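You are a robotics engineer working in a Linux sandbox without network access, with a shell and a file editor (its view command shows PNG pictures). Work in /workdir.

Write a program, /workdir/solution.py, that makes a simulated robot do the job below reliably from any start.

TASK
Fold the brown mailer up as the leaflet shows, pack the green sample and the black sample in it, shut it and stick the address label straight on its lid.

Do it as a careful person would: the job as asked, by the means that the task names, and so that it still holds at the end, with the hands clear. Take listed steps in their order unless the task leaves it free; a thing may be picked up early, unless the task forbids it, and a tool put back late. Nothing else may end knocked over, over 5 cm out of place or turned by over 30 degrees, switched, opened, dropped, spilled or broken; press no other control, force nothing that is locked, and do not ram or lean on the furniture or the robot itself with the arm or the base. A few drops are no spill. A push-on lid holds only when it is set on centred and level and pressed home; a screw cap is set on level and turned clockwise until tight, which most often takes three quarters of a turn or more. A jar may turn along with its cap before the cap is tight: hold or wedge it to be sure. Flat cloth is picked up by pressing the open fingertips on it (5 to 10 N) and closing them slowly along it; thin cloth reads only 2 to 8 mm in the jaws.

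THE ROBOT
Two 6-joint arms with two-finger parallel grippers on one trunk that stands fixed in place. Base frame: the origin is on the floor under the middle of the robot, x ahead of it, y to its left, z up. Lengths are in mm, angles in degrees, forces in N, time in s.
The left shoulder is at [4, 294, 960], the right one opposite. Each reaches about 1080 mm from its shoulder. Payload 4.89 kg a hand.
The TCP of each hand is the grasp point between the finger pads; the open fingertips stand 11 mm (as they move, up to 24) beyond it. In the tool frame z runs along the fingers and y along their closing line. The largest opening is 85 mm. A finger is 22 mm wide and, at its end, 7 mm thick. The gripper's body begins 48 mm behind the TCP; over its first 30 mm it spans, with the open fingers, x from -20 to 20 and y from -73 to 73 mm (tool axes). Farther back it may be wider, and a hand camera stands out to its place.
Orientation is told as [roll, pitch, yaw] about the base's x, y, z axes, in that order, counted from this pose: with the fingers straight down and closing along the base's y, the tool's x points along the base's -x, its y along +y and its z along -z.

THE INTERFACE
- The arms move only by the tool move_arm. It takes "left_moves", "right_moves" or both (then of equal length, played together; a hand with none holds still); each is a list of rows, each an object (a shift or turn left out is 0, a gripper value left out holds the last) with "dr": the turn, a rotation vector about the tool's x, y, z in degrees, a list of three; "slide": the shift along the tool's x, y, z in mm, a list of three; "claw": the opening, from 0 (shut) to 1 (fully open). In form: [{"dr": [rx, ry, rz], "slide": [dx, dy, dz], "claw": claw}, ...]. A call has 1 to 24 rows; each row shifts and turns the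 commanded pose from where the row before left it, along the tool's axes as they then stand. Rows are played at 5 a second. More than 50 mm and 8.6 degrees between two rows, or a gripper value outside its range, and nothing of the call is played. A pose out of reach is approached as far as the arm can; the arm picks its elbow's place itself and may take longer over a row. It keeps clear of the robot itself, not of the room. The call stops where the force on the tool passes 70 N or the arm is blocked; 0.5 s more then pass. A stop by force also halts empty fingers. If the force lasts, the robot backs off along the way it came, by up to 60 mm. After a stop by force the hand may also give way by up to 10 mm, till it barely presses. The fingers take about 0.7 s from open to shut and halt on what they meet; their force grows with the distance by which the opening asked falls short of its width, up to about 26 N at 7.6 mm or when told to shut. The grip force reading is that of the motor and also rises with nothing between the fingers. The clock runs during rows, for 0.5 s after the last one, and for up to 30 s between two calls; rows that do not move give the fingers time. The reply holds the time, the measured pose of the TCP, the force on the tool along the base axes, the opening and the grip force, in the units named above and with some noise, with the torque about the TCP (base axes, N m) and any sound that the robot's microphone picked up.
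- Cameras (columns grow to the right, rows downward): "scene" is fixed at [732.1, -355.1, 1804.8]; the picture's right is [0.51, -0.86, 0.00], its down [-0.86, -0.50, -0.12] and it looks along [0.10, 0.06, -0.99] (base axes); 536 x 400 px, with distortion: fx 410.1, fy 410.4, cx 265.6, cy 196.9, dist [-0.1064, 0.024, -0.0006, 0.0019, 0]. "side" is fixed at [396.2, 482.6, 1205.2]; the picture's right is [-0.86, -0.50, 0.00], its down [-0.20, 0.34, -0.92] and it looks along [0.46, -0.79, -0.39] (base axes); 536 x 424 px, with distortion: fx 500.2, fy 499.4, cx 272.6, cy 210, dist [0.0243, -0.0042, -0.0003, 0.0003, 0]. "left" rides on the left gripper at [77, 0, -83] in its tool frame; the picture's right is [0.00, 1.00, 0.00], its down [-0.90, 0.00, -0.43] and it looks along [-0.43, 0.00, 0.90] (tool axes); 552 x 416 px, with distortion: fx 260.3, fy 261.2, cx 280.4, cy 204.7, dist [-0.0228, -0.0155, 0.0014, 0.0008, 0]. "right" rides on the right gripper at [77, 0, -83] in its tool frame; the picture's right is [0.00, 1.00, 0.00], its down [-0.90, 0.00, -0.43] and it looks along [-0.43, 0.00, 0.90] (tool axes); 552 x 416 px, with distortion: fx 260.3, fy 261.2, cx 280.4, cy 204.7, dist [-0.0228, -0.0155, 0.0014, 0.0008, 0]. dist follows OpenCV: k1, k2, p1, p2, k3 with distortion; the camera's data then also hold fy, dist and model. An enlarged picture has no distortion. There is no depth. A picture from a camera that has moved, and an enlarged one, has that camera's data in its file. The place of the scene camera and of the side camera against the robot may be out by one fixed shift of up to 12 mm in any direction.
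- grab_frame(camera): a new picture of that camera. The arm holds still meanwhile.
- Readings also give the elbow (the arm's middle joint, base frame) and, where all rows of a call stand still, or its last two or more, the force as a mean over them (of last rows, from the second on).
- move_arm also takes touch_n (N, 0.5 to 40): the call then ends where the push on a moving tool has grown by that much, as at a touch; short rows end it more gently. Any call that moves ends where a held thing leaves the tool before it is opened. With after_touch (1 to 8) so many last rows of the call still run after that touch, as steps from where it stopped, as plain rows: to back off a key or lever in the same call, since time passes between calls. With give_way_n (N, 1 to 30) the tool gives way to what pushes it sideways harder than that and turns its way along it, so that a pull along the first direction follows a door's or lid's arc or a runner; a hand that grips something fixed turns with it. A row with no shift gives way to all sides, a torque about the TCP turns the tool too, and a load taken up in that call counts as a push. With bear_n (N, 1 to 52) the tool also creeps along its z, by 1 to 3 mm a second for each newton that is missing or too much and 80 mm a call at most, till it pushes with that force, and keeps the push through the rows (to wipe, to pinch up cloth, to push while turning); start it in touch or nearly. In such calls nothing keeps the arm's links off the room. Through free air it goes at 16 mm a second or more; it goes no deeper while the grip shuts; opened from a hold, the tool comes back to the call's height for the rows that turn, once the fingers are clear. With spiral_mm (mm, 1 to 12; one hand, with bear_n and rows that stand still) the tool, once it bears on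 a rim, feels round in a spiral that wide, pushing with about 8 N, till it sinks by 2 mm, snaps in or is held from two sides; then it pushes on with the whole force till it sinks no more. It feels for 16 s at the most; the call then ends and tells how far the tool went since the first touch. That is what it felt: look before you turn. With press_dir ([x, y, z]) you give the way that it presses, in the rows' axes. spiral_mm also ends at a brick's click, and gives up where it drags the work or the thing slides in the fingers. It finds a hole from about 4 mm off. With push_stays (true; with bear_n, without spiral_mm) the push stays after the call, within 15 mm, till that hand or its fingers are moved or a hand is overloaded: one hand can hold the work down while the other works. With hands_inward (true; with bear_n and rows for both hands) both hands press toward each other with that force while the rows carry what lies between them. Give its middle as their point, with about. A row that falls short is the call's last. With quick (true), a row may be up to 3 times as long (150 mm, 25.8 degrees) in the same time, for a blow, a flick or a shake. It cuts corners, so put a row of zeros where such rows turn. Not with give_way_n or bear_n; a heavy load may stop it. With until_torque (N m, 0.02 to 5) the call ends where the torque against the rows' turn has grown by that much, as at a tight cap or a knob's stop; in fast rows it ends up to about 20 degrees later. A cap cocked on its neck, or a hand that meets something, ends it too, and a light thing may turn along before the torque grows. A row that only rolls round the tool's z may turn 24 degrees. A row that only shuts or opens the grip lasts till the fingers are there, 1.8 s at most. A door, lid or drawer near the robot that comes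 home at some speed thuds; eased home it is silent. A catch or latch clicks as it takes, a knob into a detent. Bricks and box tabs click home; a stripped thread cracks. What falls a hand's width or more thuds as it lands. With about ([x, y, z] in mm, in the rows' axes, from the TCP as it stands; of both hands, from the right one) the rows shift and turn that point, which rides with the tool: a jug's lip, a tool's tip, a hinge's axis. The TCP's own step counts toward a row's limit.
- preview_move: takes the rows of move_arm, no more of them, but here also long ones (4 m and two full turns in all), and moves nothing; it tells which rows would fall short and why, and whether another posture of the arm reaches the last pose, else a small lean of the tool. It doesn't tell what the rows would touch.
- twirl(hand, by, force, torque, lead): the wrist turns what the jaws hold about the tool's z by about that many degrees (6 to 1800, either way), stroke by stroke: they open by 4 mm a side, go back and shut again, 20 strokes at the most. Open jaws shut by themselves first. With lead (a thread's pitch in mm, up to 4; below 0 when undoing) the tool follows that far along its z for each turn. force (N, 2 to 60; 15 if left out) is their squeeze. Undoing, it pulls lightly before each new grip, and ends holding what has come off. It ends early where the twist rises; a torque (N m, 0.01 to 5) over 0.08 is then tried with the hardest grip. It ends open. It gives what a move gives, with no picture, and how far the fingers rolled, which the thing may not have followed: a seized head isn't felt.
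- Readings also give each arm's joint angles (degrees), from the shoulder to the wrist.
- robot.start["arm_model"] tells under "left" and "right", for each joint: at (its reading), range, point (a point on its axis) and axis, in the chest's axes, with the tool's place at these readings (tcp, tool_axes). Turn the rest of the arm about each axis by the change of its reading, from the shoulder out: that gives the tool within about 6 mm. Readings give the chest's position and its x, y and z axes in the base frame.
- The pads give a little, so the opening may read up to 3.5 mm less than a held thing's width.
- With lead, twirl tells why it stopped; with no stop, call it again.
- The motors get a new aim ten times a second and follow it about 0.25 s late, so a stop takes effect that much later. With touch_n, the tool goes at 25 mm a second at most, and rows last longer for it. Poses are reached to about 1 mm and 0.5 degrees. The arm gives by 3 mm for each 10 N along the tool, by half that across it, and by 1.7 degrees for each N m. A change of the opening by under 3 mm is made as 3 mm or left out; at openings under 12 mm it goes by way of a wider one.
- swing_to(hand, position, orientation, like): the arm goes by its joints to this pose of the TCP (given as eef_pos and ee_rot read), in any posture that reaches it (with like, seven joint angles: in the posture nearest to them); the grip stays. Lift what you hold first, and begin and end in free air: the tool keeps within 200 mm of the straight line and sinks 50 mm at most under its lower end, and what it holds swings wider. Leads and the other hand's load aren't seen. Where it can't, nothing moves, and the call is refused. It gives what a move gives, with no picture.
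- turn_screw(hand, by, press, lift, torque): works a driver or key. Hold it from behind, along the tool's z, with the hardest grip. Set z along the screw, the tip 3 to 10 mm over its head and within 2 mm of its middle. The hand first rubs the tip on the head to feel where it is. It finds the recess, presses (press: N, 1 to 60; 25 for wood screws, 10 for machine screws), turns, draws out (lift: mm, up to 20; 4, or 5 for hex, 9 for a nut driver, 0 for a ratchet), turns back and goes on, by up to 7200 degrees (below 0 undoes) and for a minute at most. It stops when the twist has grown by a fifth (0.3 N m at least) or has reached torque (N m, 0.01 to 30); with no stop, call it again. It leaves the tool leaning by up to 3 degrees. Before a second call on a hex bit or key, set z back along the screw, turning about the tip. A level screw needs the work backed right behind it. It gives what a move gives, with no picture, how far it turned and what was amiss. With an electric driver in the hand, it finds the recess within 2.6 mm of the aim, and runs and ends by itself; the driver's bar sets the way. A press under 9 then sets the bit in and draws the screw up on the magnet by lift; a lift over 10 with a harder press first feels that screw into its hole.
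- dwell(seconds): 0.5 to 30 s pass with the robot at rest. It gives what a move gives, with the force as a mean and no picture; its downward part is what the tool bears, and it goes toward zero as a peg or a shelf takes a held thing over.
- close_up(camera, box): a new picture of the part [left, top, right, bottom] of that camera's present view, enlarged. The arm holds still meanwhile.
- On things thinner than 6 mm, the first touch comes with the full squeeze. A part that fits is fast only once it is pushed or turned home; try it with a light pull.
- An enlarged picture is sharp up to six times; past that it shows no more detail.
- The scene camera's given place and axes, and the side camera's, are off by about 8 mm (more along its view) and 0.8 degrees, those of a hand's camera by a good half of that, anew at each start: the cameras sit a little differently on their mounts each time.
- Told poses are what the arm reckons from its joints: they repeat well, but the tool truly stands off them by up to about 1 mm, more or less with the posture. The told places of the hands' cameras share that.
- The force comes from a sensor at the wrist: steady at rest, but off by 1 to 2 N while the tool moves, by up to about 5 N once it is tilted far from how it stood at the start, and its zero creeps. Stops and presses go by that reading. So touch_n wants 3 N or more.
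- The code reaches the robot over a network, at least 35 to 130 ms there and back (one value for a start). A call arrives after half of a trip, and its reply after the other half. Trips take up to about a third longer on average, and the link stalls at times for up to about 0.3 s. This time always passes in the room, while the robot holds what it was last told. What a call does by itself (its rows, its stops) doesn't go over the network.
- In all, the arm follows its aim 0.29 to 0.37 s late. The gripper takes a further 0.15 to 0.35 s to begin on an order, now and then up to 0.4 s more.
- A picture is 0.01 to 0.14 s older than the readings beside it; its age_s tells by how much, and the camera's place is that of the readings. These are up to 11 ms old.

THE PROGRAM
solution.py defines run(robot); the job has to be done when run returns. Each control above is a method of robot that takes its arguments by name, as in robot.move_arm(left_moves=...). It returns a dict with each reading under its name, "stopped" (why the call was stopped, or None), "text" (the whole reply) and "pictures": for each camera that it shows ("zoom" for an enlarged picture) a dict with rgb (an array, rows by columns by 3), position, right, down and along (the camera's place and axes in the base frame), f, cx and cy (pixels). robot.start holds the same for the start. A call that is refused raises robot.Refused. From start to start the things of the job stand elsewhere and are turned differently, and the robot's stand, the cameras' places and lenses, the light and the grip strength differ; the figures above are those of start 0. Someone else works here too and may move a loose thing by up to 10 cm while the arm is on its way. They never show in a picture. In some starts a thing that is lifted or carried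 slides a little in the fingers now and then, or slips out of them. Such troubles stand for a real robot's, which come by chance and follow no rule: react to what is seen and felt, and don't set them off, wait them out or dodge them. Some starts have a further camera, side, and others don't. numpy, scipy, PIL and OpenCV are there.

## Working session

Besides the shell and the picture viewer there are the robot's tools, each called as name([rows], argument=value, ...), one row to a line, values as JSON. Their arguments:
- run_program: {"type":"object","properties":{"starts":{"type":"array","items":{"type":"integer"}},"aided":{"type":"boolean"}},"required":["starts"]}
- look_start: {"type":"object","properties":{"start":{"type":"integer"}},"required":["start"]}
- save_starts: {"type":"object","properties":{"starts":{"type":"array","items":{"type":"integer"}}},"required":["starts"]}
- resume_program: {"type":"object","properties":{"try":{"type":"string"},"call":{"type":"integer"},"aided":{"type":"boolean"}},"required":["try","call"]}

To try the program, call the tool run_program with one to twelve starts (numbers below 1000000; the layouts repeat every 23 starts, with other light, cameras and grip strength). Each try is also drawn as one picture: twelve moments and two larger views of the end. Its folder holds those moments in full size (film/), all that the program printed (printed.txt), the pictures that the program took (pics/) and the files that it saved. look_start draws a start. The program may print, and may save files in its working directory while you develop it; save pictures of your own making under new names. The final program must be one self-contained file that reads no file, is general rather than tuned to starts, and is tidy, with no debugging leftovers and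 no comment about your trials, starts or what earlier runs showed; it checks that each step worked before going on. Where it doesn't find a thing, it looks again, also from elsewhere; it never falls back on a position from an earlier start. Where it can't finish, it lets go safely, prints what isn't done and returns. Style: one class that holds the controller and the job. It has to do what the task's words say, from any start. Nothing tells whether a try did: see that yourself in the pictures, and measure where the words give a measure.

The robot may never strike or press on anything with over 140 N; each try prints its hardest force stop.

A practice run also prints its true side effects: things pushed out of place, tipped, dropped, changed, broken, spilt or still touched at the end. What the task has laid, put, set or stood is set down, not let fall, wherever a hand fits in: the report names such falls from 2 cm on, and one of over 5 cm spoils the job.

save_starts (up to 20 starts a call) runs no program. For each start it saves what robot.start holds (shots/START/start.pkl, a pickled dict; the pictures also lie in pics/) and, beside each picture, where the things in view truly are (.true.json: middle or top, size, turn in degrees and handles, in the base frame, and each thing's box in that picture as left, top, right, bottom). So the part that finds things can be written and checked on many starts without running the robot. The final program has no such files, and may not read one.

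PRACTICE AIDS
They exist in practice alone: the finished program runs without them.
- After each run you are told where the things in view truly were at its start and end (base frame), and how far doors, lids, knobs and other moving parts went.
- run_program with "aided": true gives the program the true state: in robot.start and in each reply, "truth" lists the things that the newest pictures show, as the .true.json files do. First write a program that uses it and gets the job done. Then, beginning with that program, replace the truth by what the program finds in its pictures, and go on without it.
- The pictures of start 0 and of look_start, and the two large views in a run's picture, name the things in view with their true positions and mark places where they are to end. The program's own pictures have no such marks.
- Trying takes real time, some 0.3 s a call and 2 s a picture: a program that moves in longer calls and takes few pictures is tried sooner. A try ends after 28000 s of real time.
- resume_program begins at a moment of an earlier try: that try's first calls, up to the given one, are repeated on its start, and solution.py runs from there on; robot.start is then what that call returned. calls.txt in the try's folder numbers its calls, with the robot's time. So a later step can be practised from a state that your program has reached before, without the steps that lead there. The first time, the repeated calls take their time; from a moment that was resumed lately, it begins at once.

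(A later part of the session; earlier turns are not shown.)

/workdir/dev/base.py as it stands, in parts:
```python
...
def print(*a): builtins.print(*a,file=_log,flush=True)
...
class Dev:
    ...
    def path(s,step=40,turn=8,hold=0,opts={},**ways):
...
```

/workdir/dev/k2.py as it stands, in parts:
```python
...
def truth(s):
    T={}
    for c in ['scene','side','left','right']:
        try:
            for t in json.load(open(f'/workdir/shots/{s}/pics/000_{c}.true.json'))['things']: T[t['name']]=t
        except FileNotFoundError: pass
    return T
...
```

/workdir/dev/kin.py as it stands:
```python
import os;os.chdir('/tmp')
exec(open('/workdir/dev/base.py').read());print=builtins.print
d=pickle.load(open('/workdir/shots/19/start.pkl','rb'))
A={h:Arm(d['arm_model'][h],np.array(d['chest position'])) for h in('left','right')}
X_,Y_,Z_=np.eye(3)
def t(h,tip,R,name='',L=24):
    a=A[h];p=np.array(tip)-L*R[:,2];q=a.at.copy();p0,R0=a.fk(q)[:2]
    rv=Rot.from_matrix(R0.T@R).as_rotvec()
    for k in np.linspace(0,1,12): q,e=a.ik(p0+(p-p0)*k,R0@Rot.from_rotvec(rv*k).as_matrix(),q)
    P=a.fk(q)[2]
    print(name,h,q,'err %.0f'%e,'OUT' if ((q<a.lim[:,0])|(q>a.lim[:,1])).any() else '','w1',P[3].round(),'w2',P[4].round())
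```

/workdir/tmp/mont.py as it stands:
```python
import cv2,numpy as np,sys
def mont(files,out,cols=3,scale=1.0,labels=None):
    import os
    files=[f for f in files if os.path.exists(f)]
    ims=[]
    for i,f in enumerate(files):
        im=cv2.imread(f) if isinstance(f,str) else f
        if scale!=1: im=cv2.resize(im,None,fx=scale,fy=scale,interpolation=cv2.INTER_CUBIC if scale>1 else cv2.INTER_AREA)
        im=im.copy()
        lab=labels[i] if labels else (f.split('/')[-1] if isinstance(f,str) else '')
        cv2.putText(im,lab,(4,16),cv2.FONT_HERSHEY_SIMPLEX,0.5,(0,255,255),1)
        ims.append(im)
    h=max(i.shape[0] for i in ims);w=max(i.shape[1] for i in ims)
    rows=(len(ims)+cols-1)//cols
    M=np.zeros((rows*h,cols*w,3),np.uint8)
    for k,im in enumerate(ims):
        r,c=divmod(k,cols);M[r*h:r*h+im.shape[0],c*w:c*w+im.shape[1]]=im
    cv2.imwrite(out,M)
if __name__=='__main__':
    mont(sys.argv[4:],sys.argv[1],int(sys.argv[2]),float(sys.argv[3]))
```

```bash
cd /workdir && cat runs/*/log.txt runs/*/printed.txt 2>/dev/null | grep -a "text:" | sed -E 's/[0-9]+(\.[0-9]+)?/N/g' | sort | uniq -c | sort -rn | cut -c1-330 | head -20; python3 - <<'E'
import pickle
for s in range(23):
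    d=pickle.load(open(f'/workdir/shots/{s}/start.pkl','rb'));print({c:p.get('model') for c,p in d['pictures'].items()}.values(),end='')
print(d.keys());print(d['text'][:300])
E
```

```text
     13   text: right joints allow a turn about the tool's z of: [N, -N]
      9   text: left joints allow a turn about the tool's z of: [N, -N]
      6   text: the right forearm leant on something, up to N N | hardest press of base, trunk or arm so far: N N | stops so far: N | stopped in row N (right hand): the arm was blocked (forearm on something outside); the commanded pose is now the measured one
      4   text: stopped in row N (right hand): the held thing left the tool; the commanded pose is now the measured one
      3   text: left hand out of reach, approached as far as the arm can: row N (row N: joint N at its end (N is at the shoulder); short by N mm and N degrees)
      2   text: heard: click
      1   text: the right wrist leant on something, up to N N | hardest press of base, trunk or arm so far: N N | stops so far: N | stopped in row N (right hand): the arm was blocked (hand on something outside); the commanded pose is now the measured one
      1   text: the right forearm leant on something, up to N N | hardest press of base, trunk or arm so far: N N | stops so far: N | stopped in row N (right hand): the arm was blocked; the commanded pose is now the measured one
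      1   text: the right forearm leant on something, up to N N | hardest press of base, trunk or arm so far: N N | stops so far: N
      1   text: stopped in row N (left hand): the held thing left the tool; the commanded pose is now the measured one
      1   text: right hand out of reach, approached as far as the arm can: row N (row N: joint N at its end (N is at the shoulder); short by N mm and N degrees)
      1   text: heard: thud
      1   text: hardest press of base, trunk or arm so far: N N | stops so far: N
dict_values(['radial', 'radial', 'radial', 'radial'])dict_values(['radial', 'radial', 'radial', 'radial'])dict_values(['radial', 'radial', 'radial', 'radial'])dict_values(['radial', 'radial', 'radial', 'radial'])dict_values(['radial', 'radial', 'radial', 'radial'])dict_values(['radial', 'radial', 'radial', 'radial'])dict_values(['radial', 'radial', 'radial', 'radial'])dict_values(['radial', 'radial', 'radial', 'radial'])dict_values(['radial', 'radial', 'radial', 'radial'])dict_values(['radial', 'radial', 'radial', 'radial'])dict_values(['radial', 'radial', 'radial', 'radial'])dict_values(['radial', 'radial', 'radial', 'radial'])dict_values(['radial', 'radial', 'radial', 'radial'])dict_values(['radial', 'radial', 'radial', 'radial'])dict_values(['radial', 'radial', 'radial', 'radial'])dict_values(['radial', 'radial', 'radial', 'radial'])dict_values(['radial', 'radial', 'radial', 'radial'])dict_values(['radial', 'radial', 'radial', 'radial'])dict_values(['radial', 'radial', 'radial', 'radial'])dict_values(['radial', 'radial', 'radial', 'radial'])dict_values(['radial', 'radial', 'radial', 'radial'])dict_values(['radial', 'radial', 'radial', 'radial'])dict_values(['radial', 'radial', 'radial', 'radial'])dict_keys(['stopped', 'text', 't', 'left_eef_pos', 'left_ee_rot',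 'left_ft_force', 'left_moment', 'left_opening', 'left_grasp_force', 'left_joint angles', 'left_elbow', 'right_eef_pos', 'right_ee_rot', 'right_ft_force', 'right_moment', 'right_opening', 'right_grasp_force', 'right_joint angles', 'right_elbow', 'chest position', 'chest axes', 'pictures', 'arm_model'])
t: 0.0
left_eef_pos: [598.5, -16.1, 987.1]
left_ee_rot: [0.0, -0.1, -0.1]
left_ft_force: [0.0, 0.0, 0.0]
left_moment: [0.0, 0.0, 0.0]
left_opening: 85.1
left_grasp_force: 0.0
left_joint angles: [27.8, 28.4, 0.0, 77.1, 105.6, 90.0, 27.8]
left_elbow: [235.1, 319.0, 1333.9]
right_eef_pos: [548.8, -544.
```

```bash
mkdir -p /workdir/src && cd /workdir && cat > src/a_head.py <<'E'
"""Folds a die-cut mailer, packs two samples in it, shuts it and sticks a label on its lid.

Lengths are in mm, angles in degrees and forces in N. The mailer's own frame has its origin
on the table under the middle of its floor, u along the front wall, v toward the lid and z up.
"""
import re

import cv2
import numpy as np
from scipy.spatial.transform import Rotation

X, Y, Z = np.eye(3)
DOWN = np.diag([-1.0, 1.0, -1.0])
HAND = {1: "right", -1: "left"}


def sin(angle):
    return np.sin(np.radians(angle))


def cos(angle):
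    return np.cos(np.radians(angle))


def wrap(angle, period=360):
    return (angle + period / 2) % period - period / 2


def unit(vector):
    return np.asarray(vector, float) / np.linalg.norm(vector)


def turn(axis, angle):
    return cv2.Rodrigues(unit(axis) * np.radians(angle))[0]


def aim(fingers, camera_side):
    """Tool axes with the fingers along one vector and the hand camera toward the other."""
    z = unit(fingers)
    x = unit(camera_side - z * (z @ camera_side))
    return np.stack([x, np.cross(z, x), z], 1)


def tip_length(opening):
    """How far the fingertips stand beyond the TCP."""
    return np.sqrt(57.5 ** 2 - (opening / 2 - 5.7) ** 2) - 33.2

E
cat > src/b_motion.py <<'E'

class MailerJob:
    """The controller and the job. A step that goes wrong raises RuntimeError."""

    def __init__(self, robot):
        self.robot = robot
        self.reply = robot.start
        self.command = {hand: self.measured(hand) for hand in HAND.values()}
        self.opening = {hand: min(85.0, robot.start[hand + "_opening"]) for hand in HAND.values()}
        self.clicks = 0
        self.table = 730.0
        self.mount = {camera: np.zeros(6) for camera in ("scene", "left", "right")}

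    # ------------------------------------------------------------------ motion

    def call(self, control, **arguments):
        reply = getattr(self.robot, control)(**arguments)
        if "left_eef_pos" in reply:
            self.reply = reply
        self.clicks += reply["text"].count("click")
        return reply

    def measured(self, hand):
        angles = Rotation.from_euler("xyz", self.reply[hand + "_ee_rot"], degrees=True)
        return np.array(self.reply[hand + "_eef_pos"], float), angles.as_matrix() @ DOWN

    def force(self, hand):
        return np.array(self.reply[hand + "_ft_force"])

    def gap(self, hand):
        return self.reply[hand + "_opening"]

    def tip(self, hand):
        place, axes = self.command[hand]
        return place + axes[:, 2] * tip_length(self.opening[hand])

    def rows(self, hand, way, step):
        """Cuts a way of (fingertip, axes, opening) into rows; None or a missing item is kept."""
        (place, axes), opening = self.command[hand], self.opening[hand]
        tip, result = self.tip(hand), []
        for point in way:
            given = tuple(point) + (None,) * (3 - len(point))
            goal = [old if new is None else new for old, new in zip((tip, axes, opening), given)]
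            twist = Rotation.from_matrix(axes.T @ goal[1]).as_rotvec()
            shift = goal[0] - goal[1][:, 2] * tip_length(goal[2]) - place
            count = int(max(np.linalg.norm(shift) / step, np.degrees(np.linalg.norm(twist)) / 8) + 0.999) or 1
            for i in range(1, count + 1):
                row = {"dr": (np.degrees(twist) / count).tolist(), "slide": (axes.T @ shift / count).tolist()}
                width = opening + (goal[2] - opening) * i / count
                if goal[2] != opening:
                    row["claw"] = float(np.clip(width / 85, 0, 1))
                place, axes = place + shift / count, axes @ cv2.Rodrigues(twist / count)[0]
                result.append((row, place, axes, width))
            tip, opening = np.array(goal[0], float), goal[2]
        return result

    def move_both(self, ways, step=40, wait=0, carrying=False, **options):
        """Takes the hands along their ways at once. Tells whether a touch ended the move."""
        plans = {hand: self.rows(hand, way, step) for hand, way in ways.items()}
        length = max(map(len, plans.values())) + wait
        for plan in plans.values():
            plan += [({"dr": [0, 0, 0], "slide": [0, 0, 0]},) + plan[-1][1:]] * (length - len(plan))
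        for first in range(0, length, 24):
            moves = {hand + "_moves": [entry[0] for entry in plan[first:first + 24]] for hand, plan in plans.items()}
            reply = self.call("move_arm", **moves, **options)
            stop, short = reply["stopped"], "out of reach" in reply["text"]
            found = re.search(r"stopped in row (\d+)", reply["text"])
            last = first + int(found.group(1)) - 1 if stop and found else min(first + 24, length) - 1
            for hand, plan in plans.items():
                self.command[hand] = self.measured(hand) if stop or short else plan[last][1:3]
                self.opening[hand] = plan[last][3]
            off = max(np.linalg.norm(self.command[hand][0] - plan[last][1]) for hand, plan in plans.items())
            if stop and "left the tool" in stop:
                if carrying:
                    raise RuntimeError("the load slipped out of the fingers")
            elif stop and "touch_n" in options and "blocked" not in stop:
                return True
            elif stop or off > 8:
                raise RuntimeError(stop or "a pose was out of reach")
            if stop or short and last < length - 1:
                rest = {hand: [(place + axes[:, 2] * tip_length(width), axes, width) for _, place, axes, width in plan[last:]]
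                        for hand, plan in plans.items()}
                return self.move_both(rest, 45, 0, carrying, **options)
        return False

    def move(self, hand, *way, **options):
        return self.move_both({hand: way}, **options)

    def nudge(self, hand, shift, **options):
        return self.move(hand, (self.tip(hand) + shift,), **options)

    def grip(self, hand, opening, wait=4):
        """Sets the opening with the TCP at rest and returns the opening that is read."""
        place, axes = self.command[hand]
        self.move(hand, (place + axes[:, 2] * tip_length(opening), axes, opening), wait=wait)
        return self.gap(hand)

    @staticmethod
    def aside(hand):
        """Where a hand waits: out of the overhead view, with its camera on the workplace."""
        side = 1 if hand == "right" else -1
        return np.array([490.0, -150 - side * 235, 965]), aim([0.5, side * 0.6, -0.62], -X), 0

    def stand_aside(self):
        self.move_both({hand: [self.aside(hand)] for hand in HAND.values()}, wait=1)

    # ------------------------------------------------------------------ pictures

    def picture(self, camera, points=None):
        """An undistorted picture; of the scene camera, enlarged to the given points."""
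        first = self.robot.start["pictures"][camera]
        height, width = first["rgb"].shape[:2]
        box = [0, 0, width - 1, height - 1]
        if points is not None:
            pixels = self.project(self.view(camera, first), points)
            box = np.clip(np.r_[pixels.min(0), pixels.max(0)], 0, box[2:] * 2).astype(int).tolist()
        return self.view(camera, self.call("close_up", camera=camera, box=box)["pictures"]["zoom"])

    def view(self, camera, picture):
        return dict(camera=camera, rgb=picture["rgb"], f=picture["f"], centre=np.array([picture["cx"], picture["cy"]]),
                    position=np.array(picture["position"]), robot=self.robot_balls(),
                    axes=np.array([picture["right"], picture["down"], picture["along"]]))

    def robot_balls(self):
        """Balls (x, y, z, radius) that cover the hands and the forearms."""
        balls = []
        for hand in HAND.values():
            place, axes = self.measured(hand)
            half = max(self.gap(hand), 0) / 2
            end = tip_length(2 * half)
            local = [(0, 0, -85, 48), (0, 0, -130, 48), (0, 0, -180, 60), (0, 0, -240, 80), (45, 0, -90, 22), (77, 0, -90, 28)]
            for s in (1, -1):
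                local += [(0, s * (half + 4), end - 7, 15), (0, s * (half + 6), end - 22, 16), (0, s * (half + 9), end - 38, 20),
                          (0, s * (half + 17), end - 56, 25), (0, s * (half / 2 + 32), end - 78, 27), (0, s * (half / 2 + 8), end - 68, 24)]
            balls += [np.r_[place + axes @ ball[:3], ball[3]] for ball in np.array(local, float)]
            wrist, elbow = place - 240 * axes[:, 2], np.array(self.reply[hand + "_elbow"])
            balls += [np.r_[wrist + (elbow - wrist) * t, 125 - 50 * t] for t in (0.2, 0.4, 0.6, 0.8, 1)]
        return np.array(balls)

    def eye(self, view):
        """The camera's place and axes, corrected for the way it sits on its mount."""
        mount = self.mount[view["camera"]]
        return view["position"] + mount[:3] @ view["axes"], cv2.Rodrigues(np.radians(mount[3:]))[0] @ view["axes"]

    def project(self, view, points):
        place, axes = self.eye(view)
        local = (points - place) @ axes.T
        return view["centre"] + view["f"] * local[..., :2] / np.maximum(local[..., 2:], 1)

E
cat > src/dev.py <<'E'


# ================= development only =================
import builtins, pickle
_log = open('log.txt', 'w')
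np.set_printoptions(precision=1, suppress=True, linewidth=200)
def print(*a): builtins.print(*a, file=_log, flush=True)
class Dev(MailerJob):
    def __init__(s, robot):
        s.truth = {}; s.views = []; super().__init__(robot); s.take(robot.start)
    def take(s, rep):
        if rep.get('truth'):
            t = rep['truth']; t = t['things'] if isinstance(t, dict) else t
            s.seen = {x['name'].replace('brown mailer ', ''): x for x in t}; s.truth.update(s.seen)
    def call(s, control, **k):
        rep = super().call(control, **k); s.take(rep)
        extra = [l for l in rep['text'].split('\n') if l and not l.startswith(('t:', 'left_', 'right_', 'chest', 'truth')) and 'joints allow' not in l]
        if extra and control != 'close_up': print('  text:', ' | '.join(extra)[:300])
        return rep
    def picture(s, camera, points=None):
        v = super().picture(camera, points); v['truth'] = dict(getattr(s, 'seen', {})); s.views.append(v); return v
E
cat > src/x.py <<'E'
def run(robot):
    s=Dev(robot)
    s.stand_aside();print(s.reply['right_joint angles'],s.reply['left_joint angles'])
    s.picture('scene',np.array([[x,y,730.] for x in(540,1050) for y in(180,-850)]))
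    T=np.array(s.truth['brown mailer']['centre'],float);T+=turn(Z,s.truth['brown mailer']['yaw'])@[0,50,0]
    s.picture('scene',T+np.array([[x,y,0] for x in(-200,200) for y in(-200,200)]))
    s.picture('left');s.picture('right')
    for hand,views in(('right',((5,180,-50),(30,180,0),(25,130,50))),('left',((45,135,-20),(50,165,40),(40,125,-80)))):
        for tilt,az,roll in views:
            d=-np.array([sin(tilt)*cos(az),sin(tilt)*sin(az),cos(tilt)])
            R=aim(d,-X)@turn(Z,roll)
            try: s.move(hand,(T-d*250,R),wait=1)
            except RuntimeError as e: print(e)
            print(hand,s.reply[hand+'_joint angles']);s.picture(hand)
        s.stand_aside()
    pickle.dump(s.views,open('views.pkl','wb'))
E
cat src/a_head.py src/b_motion.py src/dev.py src/x.py > solution.py
cat > dev/k4.py <<'E'
__name__='x'
exec(open('/workdir/dev/k2.py').read())
exec(open('/workdir/src/a_head.py').read())
for h,side in(('right',1),('left',-1)):
    t(h,[490.0, -150 - side * 235, 965], aim([0.5, side * 0.6, -0.62], -X))
for T in([740,-250,730],[880,-420,730],[770,-500,730],[700,-280,730]):
  T=np.array(T,float)
  for hand,views in(('right',((5,180,-50),(30,180,0),(25,130,50))),('left',((45,135,-20),(50,165,40),(40,125,-80)))):
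        for tilt,az,roll in views:
            d=-np.array([sin(tilt)*cos(az),sin(tilt)*sin(az),cos(tilt)])
            t(hand,T-d*250,aim(d,-X)@turn(Z,roll))
E
python3 dev/k4.py
```

```text
 right [-47.5 -18.2 141.8 114.   39.1 -39.6] err 0  w1 [ 196. -558. 1147.] w2 [ 290. -472. 1147.]
 left [  7.6   2.7 142.5 188.1  58.   32.9] err 0  w1 [ 301.  381. 1062.] w2 [ 284.  255. 1062.]
 right [  3.2  23.4  83.6 112.   90.3 -46.8] err 0  w1 [ 603. -382. 1235.] w2 [ 596. -256. 1235.]
 right [  4.8   6.8 123.8 160.5  92.4   4.2] err 0  w1 [ 406. -384. 1127.] w2 [ 396. -257. 1127.]
 right [ 19.8  23.5  91.9 124.5 113.4  65.2] err 0  w1 [ 550. -236. 1182.] w2 [ 507. -116. 1182.]
 left [ 31.2  33.8 103.5 181.4  80.3  64.9] err 0  w1 [ 486.  154. 1025.] w2 [ 421.   45. 1025.]
 left [ 50.2  42.1  94.3 180.6 116.2   7. ] err 0  w1 [410. -11. 992.] w2 [312. -93. 992.]
 left [ 26.9  33.4  96.1 166.   72.3 119.5] err 0  w1 [ 535.  171. 1066.] w2 [ 478.   58. 1066.]
 right [-10.   40.3  56.9 102.1  89.1 -59.9] err 0  w1 [ 715. -528. 1236.] w2 [ 737. -403. 1236.]
 right [-13.8  19.6 106.7 155.6  83.2 -12. ] err 0  w1 [ 507. -522. 1128.] w2 [ 537. -399. 1128.]
 right [  2.8  32.4  79.8 128.  109.7  47.3] err 0  w1 [ 650. -384. 1171.] w2 [ 644. -258. 1171.]
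 left [ 36.5  59.3  53.6 157.6  84.   68.7] err 0  w1 [ 640.  -18. 1025.] w2 [ 565. -120. 1025.]
 left [ 50.3  70.2  36.4 150.8 116.3   7.1] err 0  w1 [ 550. -181.  992.] w2 [ 452. -262.  992.]
 left [ 33.   62.6  41.  141.4  76.  124.6] err 0  w1 [ 693.    1. 1064.] w2 [ 623. -105. 1064.]
 right [-18.4  25.1  81.1 110.9  88.4 -68.3] err 0  w1 [ 590. -589. 1236.] w2 [ 630. -469. 1236.]
 right [-27.    6.6 123.2 157.   76.9 -23.8] err 0  w1 [ 375. -573. 1131.] w2 [ 433. -460. 1131.]
 right [ -4.7  17.5 103.  138.6 107.5  39.7] err 0  w1 [ 525. -452. 1167.] w2 [ 535. -325. 1167.]
 left [ 46.1  58.2  55.8 159.   90.7  75.5] err 0  w1 [ 554. -103. 1024.] w2 [ 463. -191. 1024.]
 left [ 59.4  74.7  26.4 141.5 122.4  14.8] err 0  w1 [ 459. -268.  997.] w2 [ 349. -332.  997.]
 left [ 42.   59.7  47.  146.   81.7 131.8] err 0  w1 [ 607.  -82. 1062.] w2 [ 522. -176. 1062.]
 right [  0.6  17.4  92.  114.4  90.1 -49.4] err 0  w1 [ 557. -408. 1235.] w2 [ 555. -281. 1235.]
 right [  0.9   0.3 130.9 161.2  90.5   0.8] err 0  w1 [ 357. -408. 1127.] w2 [ 355. -281. 1127.]
 right [ 18.4  17.4 100.8 127.9 113.1  63.6] err 0  w1 [ 506. -264. 1181.] w2 [ 466. -144. 1181.]
 left [ 35.9  33.4 104.4 182.4  83.6  68.3] err 0  w1 [ 459.  123. 1025.] w2 [ 384.   20. 1025.]
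 left [ 54.8  42.6  92.7 177.8 119.3  10.8] err 0  w1 [379. -44. 994.] w2 [ 276. -118.  994.]
 left [ 31.1  32.5  97.9 167.9  74.9 123.1] err 0  w1 [ 508.  142. 1064.] w2 [ 442.   33. 1064.]
```

```bash
cd /workdir && python3 - <<'E'
s=open('src/x.py').read()
s=s.replace(",('left',((45,135,-20),(50,165,40),(40,125,-80))))",",)")
open('src/x.py','w').write(s)
E
cat src/a_head.py src/b_motion.py src/dev.py src/x.py > solution.py
```

```text
(no output)
```

run_program(starts=[27,33,36,41], aided=true)

```text
start 27: the program ran to its end; ended at 12 s after 12 calls; force stops 0; side effects: none; picture: runs/040_start27/film.png
truly, at the start (base frame, mm): brown mailer middle [830.0, -401.0, 731.0], turned 80.0 degrees; green sample middle [839.0, 83.0, 738.0], turned 87.0 degrees; brown mailer inside top [826.0, -401.0, 733.0], turned 80.0 degrees; black sample middle [783.0, -138.0, 738.0], turned -15.0 degrees; address label middle [849.0, -677.0, 806.0], turned -78.0 degrees; brown mailer tuck flap middle [627.0, -366.0, 731.0], turned to -0.0 degrees (shut 90.0, open 0.0); brown mailer left lid wing middle [677.0, -469.0, 731.0], turned to 0.0 degrees (shut 90.0, open 0.0); brown mailer lid middle [692.0, -377.0, 731.0], turned to -0.0 degrees (shut 90.0, open 0.0); brown mailer left back ear middle [745.0, -485.0, 731.0], turned to 0.0 degrees (shut 90.0, open 0.0); brown mailer back wall middle [760.0, -389.0, 731.0], turned to -0.0 degrees (shut 90.0, open 0.0); brown mailer right lid wing middle [709.0, -286.0, 731.0], turned to 0.0 degrees (shut 90.0, open 0.0); brown mailer left outer wall middle [811.0, -513.0, 731.0], turned to -0.0 degrees (shut 90.0, open 0.0); brown mailer left wall top middle [805.0, -545.0, 731.0], turned to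 -0.0 degrees (shut 90.0, open 0.0); brown mailer left inner wall middle [800.0, -576.0, 731.0], turned to -0.0 degrees (shut 90.0, open 0.0); brown mailer right back ear middle [779.0, -293.0, 731.0], turned to 0.0 degrees (shut 90.0, open 0.0)
truly, at the end (base frame, mm): brown mailer middle [830.0, -401.0, 731.0], turned 80.0 degrees; green sample middle [839.0, 83.0, 738.0], turned 87.0 degrees; brown mailer inside top [826.0, -401.0, 733.0], turned 80.0 degrees; black sample middle [783.0, -138.0, 738.0], turned -15.0 degrees; address label middle [849.0, -677.0, 806.0], turned -78.0 degrees; brown mailer tuck flap middle [627.0, -366.0, 731.0], turned to -0.0 degrees (shut 90.0, open 0.0); brown mailer left lid wing middle [677.0, -469.0, 731.0], turned to 0.0 degrees (shut 90.0, open 0.0); brown mailer lid middle [692.0, -377.0, 731.0], turned to -0.0 degrees (shut 90.0, open 0.0); brown mailer right lid wing middle [709.0, -286.0, 731.0], turned to 0.0 degrees (shut 90.0, open 0.0); brown mailer left back ear middle [745.0, -485.0, 731.0], turned to 0.0 degrees (shut 90.0, open 0.0); brown mailer back wall middle [760.0, -389.0, 731.0], turned to -0.0 degrees (shut 90.0, open 0.0); brown mailer right back ear middle [779.0, -293.0, 731.0], turned to 0.0 degrees (shut 90.0, open 0.0); brown mailer left outer wall middle [811.0, -513.0, 731.0], turned to -0.0 degrees (shut 90.0, open 0.0); brown mailer left wall top middle [805.0, -545.0, 731.0], turned to -0.0 degrees (shut 90.0, open 0.0); brown mailer left inner wall middle [800.0, -576.0, 731.0], turned to -0.0 degrees (shut 90.0, open 0.0)
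truly, parts that move: brown mailer tuck flap turns from 90 (shut) to 0 (open) degrees: -0 at the start, -0 to -0 on the way, -0 at the end; brown mailer left lid wing turns from 90 (shut) to 0 (open) degrees: 0 at the start, 0 to 0 on the way, 0 at the end; brown mailer lid turns from 90 (shut) to 0 (open) degrees: -0 at the start, -0 to -0 on the way, -0 at the end; brown mailer left back ear turns from 90 (shut) to 0 (open) degrees: 0 at the start, 0 to 0 on the way, 0 at the end; brown mailer back wall turns from 90 (shut) to 0 (open) degrees: -0 at the start, -0 to -0 on the way, -0 at the end; brown mailer right lid wing turns from 90 (shut) to 0 (open) degrees: 0 at the start, 0 to 0 on the way, 0 at the end; brown mailer left outer wall turns from 90 (shut) to 0 (open) degrees: -0 at the start, -0 to -0 on the way, -0 at the end; brown mailer left wall top turns from 90 (shut) to 0 (open) degrees: -0 at the start, -0 to -0 on the way, -0 at the end

start 33: the program ran to its end; ended at 13 s after 12 calls; force stops 0; side effects: none; picture: runs/040_start33/film.png
truly, at the start (base frame, mm): brown mailer middle [718.0, -495.0, 731.0], turned -103.0 degrees; green sample middle [739.0, -46.0, 738.0], turned -80.0 degrees; brown mailer inside top [722.0, -496.0, 733.0], turned -103.0 degrees; black sample middle [752.0, -189.0, 738.0], turned 66.0 degrees; address label middle [855.0, -661.0, 806.0], turned -113.0 degrees; brown mailer right front ear middle [629.0, -575.0, 731.0], turned to -0.0 degrees (shut 90.0, open 0.0); brown mailer right wall top middle [686.0, -637.0, 731.0], turned to -0.0 degrees (shut 90.0, open 0.0); brown mailer right outer wall middle [694.0, -605.0, 731.0], turned to -0.0 degrees (shut 90.0, open 0.0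); brown mailer front wall middle [650.0, -479.0, 731.0], turned to 0.0 degrees (shut 90.0, open 0.0); brown mailer right inner wall middle [679.0, -668.0, 731.0], turned to -0.0 degrees (shut 90.0, open 0.0); brown mailer right back ear middle [765.0, -605.0, 731.0], turned to 0.0 degrees (shut 90.0, open 0.0); brown mailer left front ear middle [672.0, -384.0, 731.0], turned to -0.0 degrees (shut 90.0, open 0.0); brown mailer back wall middle [788.0, -510.0, 731.0], turned to -0.0 degrees (shut 90.0, open 0.0); brown mailer left outer wall middle [743.0, -385.0, 731.0], turned to -0.0 degrees (shut 90.0, open 0.0); brown mailer right lid wing middle [834.0, -616.0, 731.0], turned to 0.0 degrees (shut 90.0, open 0.0); brown mailer left inner wall middle [758.0, -321.0, 731.0], turned to -0.0 degrees (shut 90.0, open 0.0)
truly, at the end (base frame, mm): brown mailer middle [718.0, -495.0, 731.0], turned -103.0 degrees; green sample middle [739.0, -46.0, 738.0], turned -80.0 degrees; brown mailer inside top [722.0, -496.0, 733.0], turned -103.0 degrees; black sample middle [752.0, -189.0, 738.0], turned 66.0 degrees; address label middle [855.0, -661.0, 806.0], turned -113.0 degrees; brown mailer front wall middle [650.0, -479.0, 731.0], turned to 0.0 degrees (shut 90.0, open 0.0); brown mailer left front ear middle [672.0, -384.0, 731.0], turned to -0.0 degrees (shut 90.0, open 0.0); brown mailer right front ear middle [629.0, -575.0, 731.0], turned to -0.0 degrees (shut 90.0, open 0.0); brown mailer left outer wall middle [743.0, -385.0, 731.0], turned to -0.0 degrees (shut 90.0, open 0.0); brown mailer left wall top middle [751.0, -353.0, 731.0], turned to -0.0 degrees (shut 90.0, open 0.0); brown mailer left inner wall middle [758.0, -321.0, 731.0], turned to -0.0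 degrees (shut 90.0, open 0.0); brown mailer right outer wall middle [694.0, -605.0, 731.0], turned to -0.0 degrees (shut 90.0, open 0.0); brown mailer right wall top middle [686.0, -637.0, 731.0], turned to -0.0 degrees (shut 90.0, open 0.0); brown mailer back wall middle [788.0, -510.0, 731.0], turned to -0.0 degrees (shut 90.0, open 0.0); brown mailer left back ear middle [807.0, -415.0, 731.0], turned to 0.0 degrees (shut 90.0, open 0.0); brown mailer right inner wall middle [679.0, -668.0, 731.0], turned to -0.0 degrees (shut 90.0, open 0.0)
truly, parts that move: brown mailer right front ear turns from 90 (shut) to 0 (open) degrees: -0 at the start, -0 to -0 on the way, -0 at the end; brown mailer right wall top turns from 90 (shut) to 0 (open) degrees: -0 at the start, -0 to -0 on the way, -0 at the end; brown mailer right outer wall turns from 90 (shut) to 0 (open) degrees: -0 at the start, -0 to -0 on the way, -0 at the end; brown mailer front wall turns from 90 (shut) to 0 (open) degrees: 0 at the start, 0 to 0 on the way, 0 at the end; brown mailer right inner wall turns from 90 (shut) to 0 (open) degrees: -0 at the start, -0 to -0 on the way, -0 at the end; brown mailer right back ear turns from 90 (shut) to 0 (open) degrees: 0 at the start, 0 to 0 on the way, 0 at the end; brown mailer left front ear turns from 90 (shut) to 0 (open) degrees: -0 at the start, -0 to -0 on the way, -0 at the end; brown mailer back wall turns from 90 (shut) to 0 (open) degrees: -0 at the start, -0 to -0 on the way, -0 at the end

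start 36: the program ran to its end; ended at 14 s after 12 calls; force stops 0; side effects: none; picture: runs/040_start36/film.png
truly, at the start (base frame, mm): brown mailer middle [807.0, -414.0, 732.0], turned -128.0 degrees; green sample middle [829.0, 34.0, 738.0], turned 30.0 degrees; brown mailer inside top [810.0, -417.0, 733.0], turned -128.0 degrees; black sample middle [827.0, -195.0, 738.0], turned -42.0 degrees; address label middle [869.0, -633.0, 806.0], turned -115.0 degrees; brown mailer right front ear middle [693.0, -449.0, 732.0], turned to 0.0 degrees (shut 90.0, open 0.0); brown mailer right inner wall middle [698.0, -555.0, 732.0], turned to -0.0 degrees (shut 90.0, open 0.0); brown mailer right wall top middle [718.0, -530.0, 732.0], turned to -0.0 degrees (shut 90.0, open 0.0); brown mailer right outer wall middle [738.0, -504.0, 732.0], turned to -0.0 degrees (shut 90.0, open 0.0); brown mailer front wall middle [751.0, -371.0, 732.0], turned to -0.0 degrees (shut 90.0, open 0.0); brown mailer right back ear middle [802.0, -534.0, 731.0], turned to 0.0 degrees (shut 90.0, open 0.0)
truly, at the end (base frame, mm): brown mailer middle [807.0, -414.0, 732.0], turned -128.0 degrees; green sample middle [829.0, 34.0, 738.0], turned 30.0 degrees; brown mailer inside top [810.0, -417.0, 733.0], turned -128.0 degrees; black sample middle [827.0, -195.0, 738.0], turned -42.0 degrees; address label middle [869.0, -633.0, 806.0], turned -115.0 degrees; brown mailer right front ear middle [693.0, -449.0, 732.0], turned to 0.0 degrees (shut 90.0, open 0.0); brown mailer right inner wall middle [698.0, -555.0, 732.0], turned to -0.0 degrees (shut 90.0, open 0.0); brown mailer right wall top middle [718.0, -530.0, 732.0], turned to -0.0 degrees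 (shut 90.0, open 0.0); brown mailer front wall middle [751.0, -371.0, 732.0], turned to -0.0 degrees (shut 90.0, open 0.0); brown mailer right outer wall middle [738.0, -504.0, 732.0], turned to -0.0 degrees (shut 90.0, open 0.0); brown mailer left front ear middle [812.0, -295.0, 732.0], turned to -0.0 degrees (shut 90.0, open 0.0); brown mailer right back ear middle [802.0, -534.0, 731.0], turned to 0.0 degrees (shut 90.0, open 0.0)
truly, parts that move: brown mailer right front ear turns from 90 (shut) to 0 (open) degrees: 0 at the start, 0 to 0 on the way, 0 at the end; brown mailer right inner wall turns from 90 (shut) to 0 (open) degrees: -0 at the start, -0 to -0 on the way, -0 at the end; brown mailer right wall top turns from 90 (shut) to 0 (open) degrees: -0 at the start, -0 to -0 on the way, -0 at the end; brown mailer right outer wall turns from 90 (shut) to 0 (open) degrees: -0 at the start, -0 to -0 on the way, -0 at the end; brown mailer front wall turns from 90 (shut) to 0 (open) degrees: -0 at the start, -0 to -0 on the way, -0 at the end; brown mailer right back ear turns from 90 (shut) to 0 (open) degrees: 0 at the start, 0 to 0 on the way, 0 at the end; brown mailer left front ear turns from 90 (shut) to 0 (open) degrees: -0 at the start, -0 to -0 on the way, -0 at the end; brown mailer back wall turns from 90 (shut) to 0 (open) degrees: 0 at the start, 0 to 0 on the way, 0 at the end

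start 41: the program ran to its end; ended at 13 s after 12 calls; force stops 0; side effects: none; picture: runs/040_start41/film.png
truly, at the start (base frame, mm): brown mailer middle [692.0, -381.0, 731.0], turned -98.0 degrees; green sample middle [773.0, -3.0, 738.0], turned 119.0 degrees; brown mailer inside top [696.0, -382.0, 733.0], turned -98.0 degrees; black sample middle [900.0, -126.0, 738.0], turned -124.0 degrees; address label middle [728.0, -676.0, 806.0], turned -61.0 degrees; brown mailer right front ear middle [610.0, -468.0, 731.0], turned to -0.0 degrees (shut 90.0, open 0.0); brown mailer right inner wall middle [667.0, -557.0, 731.0], turned to -0.0 degrees (shut 90.0, open 0.0); brown mailer right wall top middle [672.0, -526.0, 731.0], turned to -0.0 degrees (shut 90.0, open 0.0); brown mailer right outer wall middle [676.0, -493.0, 731.0], turned to -0.0 degrees (shut 90.0, open 0.0); brown mailer left inner wall middle [717.0, -205.0, 731.0], turned to -0.0 degrees (shut 90.0, open 0.0); brown mailer front wall middle [622.0, -371.0, 731.0], turned to 0.0 degrees (shut 90.0, open 0.0); label feeder middle [784.0, -646.0, 767.0], turned -61.0 degrees; brown mailer left wall top middle [713.0, -237.0, 731.0], turned to -0.0 degrees (shut 90.0, open 0.0); brown mailer left front ear middle [638.0, -275.0, 731.0], turned to -0.0 degrees (shut 90.0, open 0.0); brown mailer right back ear middle [747.0, -488.0, 731.0], turned to 0.0 degrees (shut 90.0, open 0.0); brown mailer left outer wall middle [708.0, -269.0, 731.0], turned to -0.0 degrees (shut 90.0, open 0.0)
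truly, at the end (base frame, mm): brown mailer middle [692.0, -381.0, 731.0], turned -98.0 degrees; green sample middle [773.0, -3.0, 738.0], turned 119.0 degrees; brown mailer inside top [696.0, -382.0, 733.0], turned -98.0 degrees; black sample middle [900.0, -126.0, 738.0], turned -124.0 degrees; address label middle [728.0, -676.0, 806.0], turned -61.0 degrees; brown mailer front wall middle [622.0, -371.0, 731.0], turned to 0.0 degrees (shut 90.0, open 0.0); brown mailer right front ear middle [610.0, -468.0, 731.0], turned to -0.0 degrees (shut 90.0, open 0.0); brown mailer left front ear middle [638.0, -275.0, 731.0], turned to -0.0 degrees (shut 90.0, open 0.0); brown mailer right outer wall middle [676.0, -493.0, 731.0], turned to -0.0 degrees (shut 90.0, open 0.0); brown mailer right wall top middle [672.0, -526.0, 731.0], turned to -0.0 degrees (shut 90.0, open 0.0); brown mailer right inner wall middle [667.0, -557.0, 731.0], turned to -0.0 degrees (shut 90.0, open 0.0); brown mailer left outer wall middle [708.0, -269.0, 731.0], turned to -0.0 degrees (shut 90.0, open 0.0); brown mailer right back ear middle [747.0, -488.0, 731.0], turned to 0.0 degrees (shut 90.0, open 0.0); brown mailer back wall middle [763.0, -391.0, 731.0], turned to -0.0 degrees (shut 90.0, open 0.0); brown mailer left wall top middle [713.0, -237.0, 731.0], turned to -0.0 degrees (shut 90.0, open 0.0); brown mailer left inner wall middle [717.0, -205.0, 731.0], turned to -0.0 degrees (shut 90.0, open 0.0)
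truly, parts that move: brown mailer right front ear turns from 90 (shut) to 0 (open) degrees: -0 at the start, -0 to -0 on the way, -0 at the end; brown mailer right inner wall turns from 90 (shut) to 0 (open) degrees: -0 at the start, -0 to -0 on the way, -0 at the end; brown mailer right wall top turns from 90 (shut) to 0 (open) degrees: -0 at the start, -0 to -0 on the way, -0 at the end; brown mailer right outer wall turns from 90 (shut) to 0 (open) degrees: -0 at the start, -0 to -0 on the way, -0 at the end; brown mailer left inner wall turns from 90 (shut) to 0 (open) degrees: -0 at the start, -0 to -0 on the way, -0 at the end; brown mailer front wall turns from 90 (shut) to 0 (open) degrees: 0 at the start, 0 to 0 on the way, 0 at the end; brown mailer left wall top turns from 90 (shut) to 0 (open) degrees: -0 at the start, -0 to -0 on the way, -0 at the end; brown mailer left front ear turns from 90 (shut) to 0 (open) degrees: -0 at the start, -0 to -0 on the way, -0 at the end
```

```bash
cd /workdir; for d in $(ls -d runs/* | tail -4); do echo $d; head -3 $d/log.txt; done; python3 - <<'E'
import pickle,glob,sys,cv2
sys.path.insert(0,'tmp');from mont import mont
ims=[]
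for d in sorted(glob.glob('runs/*'))[-4:-1]:
    V=pickle.load(open(d+'/views.pkl','rb'));print([(v['camera'],v['rgb'].shape[:2],round(v['f'])) for v in V])
    ims+=[v['rgb'][:,:,::-1] for v in V]
import mont as M
open('tmp/mont.py','w').write(open('tmp/mont.py').read()) if 0 else 0
for i,im in enumerate(ims): cv2.imwrite(f'tmp/v{i:02d}.png',im)
mont([f'tmp/v{i:02d}.png' for i in range(len(ims))],'tmp/a.png',7,0.5)
E
```

```text
runs/040_start27
[-47.6, -18.4, 0.0, 142.0, 114.3, 38.9, -39.5] [7.6, 2.8, 0.0, 142.6, 188.5, 58.0, 33.0]
right [-9.1, 25.9, 0.0, 79.8, 110.7, 89.2, -59.0]
right [-13.4, 7.6, 0.0, 122.6, 159.7, 83.4, -11.6]
runs/040_start33
[-47.4, -18.4, 0.0, 141.9, 114.6, 39.2, -38.9] [7.7, 2.7, 0.0, 142.6, 188.1, 58.1, 32.7]
right [-19.0, 24.8, 0.0, 81.2, 110.5, 88.5, -68.8]
right [-27.8, 6.1, 0.0, 123.7, 157.1, 76.7, -24.4]
runs/040_start36
[-47.5, -18.1, 0.0, 141.7, 114.0, 39.0, -39.6] [7.7, 2.7, 0.0, 142.6, 188.0, 58.1, 32.8]
right [-12.3, 35.1, 0.0, 65.3, 105.4, 88.8, -62.2]
right [-17.4, 15.4, 0.0, 112.3, 156.8, 81.2, -15.0]
runs/040_start41
[-47.4, -18.3, 0.0, 141.7, 114.0, 39.3, -39.6] [7.6, 2.7, 0.0, 142.6, 188.3, 58.0, 32.9]
right [-9.2, 20.8, 0.0, 87.3, 112.9, 89.3, -59.3]
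right [-14.0, 2.4, 0.0, 128.1, 159.7, 83.2, -12.1]
[('scene', (396, 536), 494), ('scene', (396, 536), 902), ('left', (417, 552), 220), ('right', (417, 552), 220), ('right', (417, 552), 220), ('right', (417, 552), 220), ('right', (417, 552), 220)]
[('scene', (396, 536), 525), ('scene', (396, 536), 938), ('left', (417, 552), 220), ('right', (417, 552), 220), ('right', (417, 552), 220), ('right', (417, 552), 220), ('right', (417, 552), 220)]
[('scene', (396, 536), 483), ('scene', (396, 536), 981), ('left', (417, 552), 220), ('right', (417, 552), 220), ('right', (417, 552), 220), ('right', (417, 552), 220), ('right', (417, 552), 220)]
```

View /workdir/tmp/a.png

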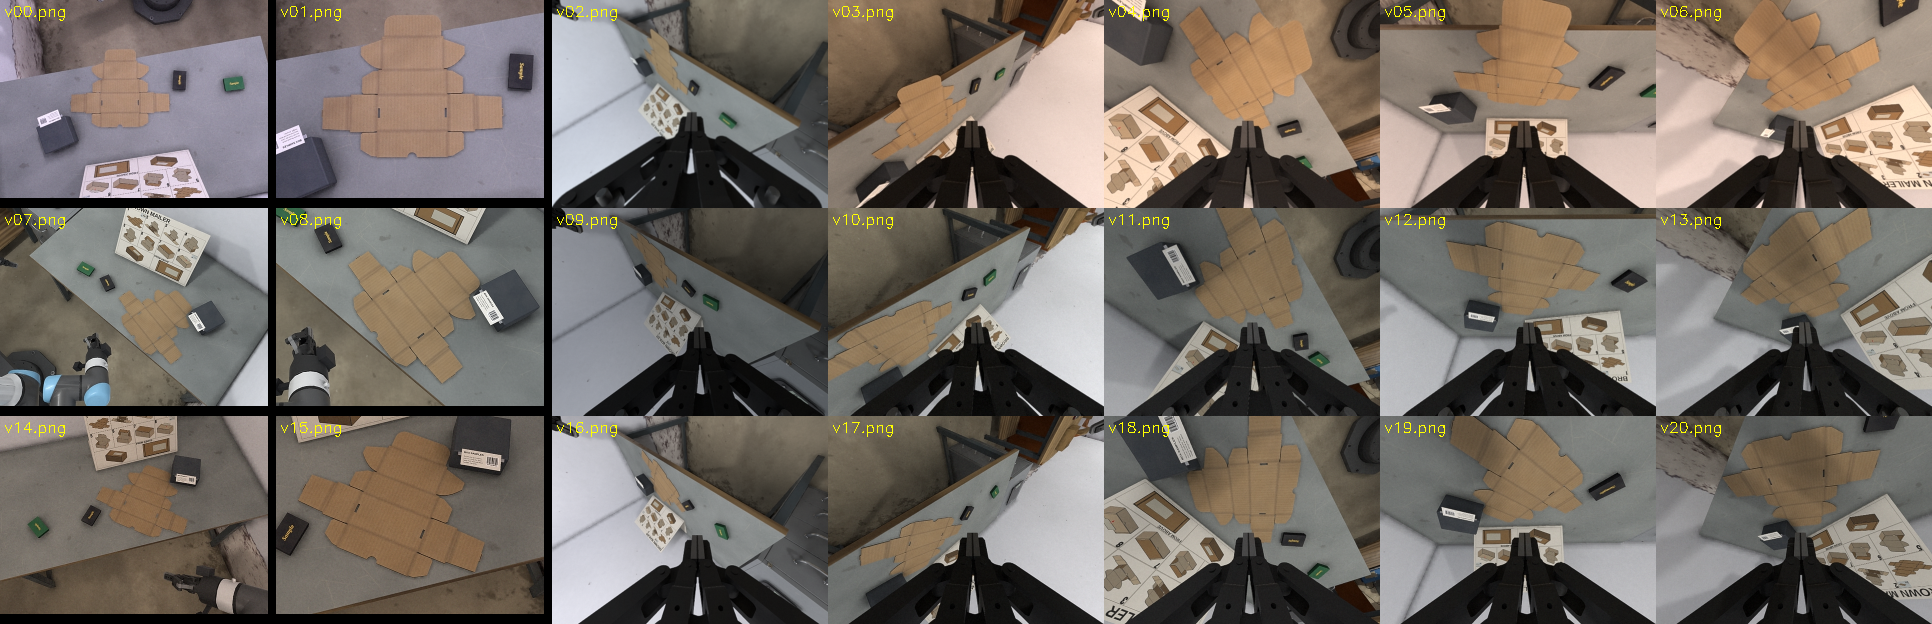

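```bash
cd /workdir && cat > dev/col.py <<'E'
import pickle,glob,sys,cv2,numpy as np
sys.path.insert(0,'tmp');from mont import mont
np.set_printoptions(precision=2,suppress=True)
def pr(v,P):
    l=(P-v['position'])@v['axes'].T;return v['centre']+v['f']*l[...,:2]/l[...,2:]
k=0;fs=[]
for d in sorted(glob.glob('runs/040*')):
    V=pickle.load(open(d+'/views.pkl','rb'));T={}
    for v in V: T.update(v['truth'])
    c=np.array(T['brown mailer']['centre'])
    for i in (0,2,3,4):
        v=V[i];L=np.log(cv2.GaussianBlur(v['rgb'].astype(np.float32),(0,0),1)+2)
        def at(P):
            p=pr(v,np.array(P,float)).astype(int);H,W=L.shape[:2];ok=(p[:,0]>0)&(p[:,0]<W)&(p[:,1]>0)&(p[:,1]<H);p=p[ok]
            if not len(p): return np.full(3,np.nan)
            x=L[p[:,1],p[:,0]];return np.median(np.c_[x[:,0]-x[:,2],x[:,0]-x[:,1],x[:,1]],0)
        g=lambda c,r:[c+[a,b,0] for a in np.linspace(-r,r,7) for b in np.linspace(-r,r,7)]
        t=at([[x,y,730] for x in range(670,920,20) for y in range(-150,100,20)])
        o=t*[1,1,1]
        print(d[-2:],v['camera'],'table',t,'card',at(g(c,30))-o,'floor',at(g(np.array([450,-100,0]),100))-o,'green',at(g(np.array(T['green sample']['centre'])+[0,0,9],18))-o,'black',at(g(np.array(T['black sample']['centre'])+[0,0,9],18))-o)
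        if i in(0,3) and k<6:
            s=L[...,0]-L[...,2]-t[0];s2=L[...,0]-L[...,1]-t[1]
            cv2.imwrite(f'tmp/v{k}.png',np.clip(np.hstack([s/0.8,s2/0.35])*255,0,255).astype(np.uint8));fs.append(f'tmp/v{k}.png');k+=1
mont(fs,'tmp/a.png',2,0.7)
E
python3 dev/col.py
```

```text
27 scene table [-0.08  0.03  5.01] card [ 0.46  0.19 -0.07] floor [ 0.01  0.01 -0.02] green [-0.19 -0.48 -0.33] black [-0.01  0.04 -0.95]
27 left table [-0.06 -0.05  4.96] card [ 0.45  0.19 -0.04] floor [ 0.24  0.09 -0.2 ] green [-0.02 -0.28 -0.27] black [ 0.11  0.06 -0.9 ]
27 right table [0.19 0.09 4.95] card [ 0.46  0.19 -0.04] floor [nan nan nan] green [ 0.09 -0.22 -0.22] black [ 0.28  0.11 -0.75]
27 right table [0.19 0.09 5.05] card [ 0.46  0.19 -0.05] floor [ 0.45  0.18 -0.08] green [ 0.02 -0.25 -0.52] black [ 0.15  0.1  -0.96]
33 scene table [-0.02 -0.04  4.98] card [ 0.47  0.21 -0.1 ] floor [ 0.23  0.1  -0.26] green [-0.18 -0.48 -0.32] black [-0.01  0.03 -0.92]
33 left table [-0.05 -0.05  4.59] card [ 0.48  0.22 -0.1 ] floor [ 0.25  0.11 -0.22] green [-0.14 -0.5  -0.32] black [ 0.23  0.1  -0.82]
33 right table [-0.   -0.03  4.93] card [ 0.47  0.21 -0.09] floor [nan nan nan] green [ 0.02 -0.29 -0.25] black [ 0.15  0.09 -0.87]
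33 right table [ 0.   -0.02  3.43] card [0.48 0.2  1.3 ] floor [0.22 0.08 1.28] green [-0.14 -0.42  1.06] black [0.01 0.05 0.39]
36 scene table [0.13 0.05 4.74] card [ 0.48  0.21 -0.06] floor [ 0.24  0.1  -0.24] green [-0.16 -0.51 -0.35] black [ 0.03  0.07 -1.02]
36 left table [-0.02 -0.03  4.95] card [ 0.46  0.21 -0.05] floor [ 0.24  0.1  -0.19] green [-0.03 -0.36 -0.3 ] black [ 0.17  0.1  -0.88]
36 right table [ 0.   -0.02  4.87] card [ 0.47  0.21 -0.05] floor [nan nan nan] green [-0.07 -0.31 -0.28] black [ 0.17  0.08 -0.7 ]
36 right table [ 0.01 -0.02  4.88] card [ 0.47  0.21 -0.06] floor [ 0.    0.   -0.06] green [-0.12 -0.47 -0.35] black [ 0.07  0.07 -1.  ]
41 scene table [-0.04 -0.03  4.72] card [ 0.48  0.21 -0.05] floor [ 0.24  0.1  -0.23] green [-0.22 -0.54 -0.33] black [ 0.01  0.04 -0.96]
41 left table [-0.02 -0.02  4.73] card [ 0.48  0.21 -0.03] floor [ 0.25  0.1  -0.16] green [-0.11 -0.42 -0.31] black [ 0.12  0.08 -0.67]
41 right table [-0.05 -0.04  4.65] card [ 0.49  0.22 -0.04] floor [nan nan nan] green [-0.09 -0.45 -0.33] black [ 0.13  0.09 -0.96]
41 right table [-0.05 -0.03  4.52] card [0.48 0.22 0.06] floor [ 0.25  0.11 -0.09] green [-0.05 -0.33 -0.25] black [ 0.02  0.04 -1.45]
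```

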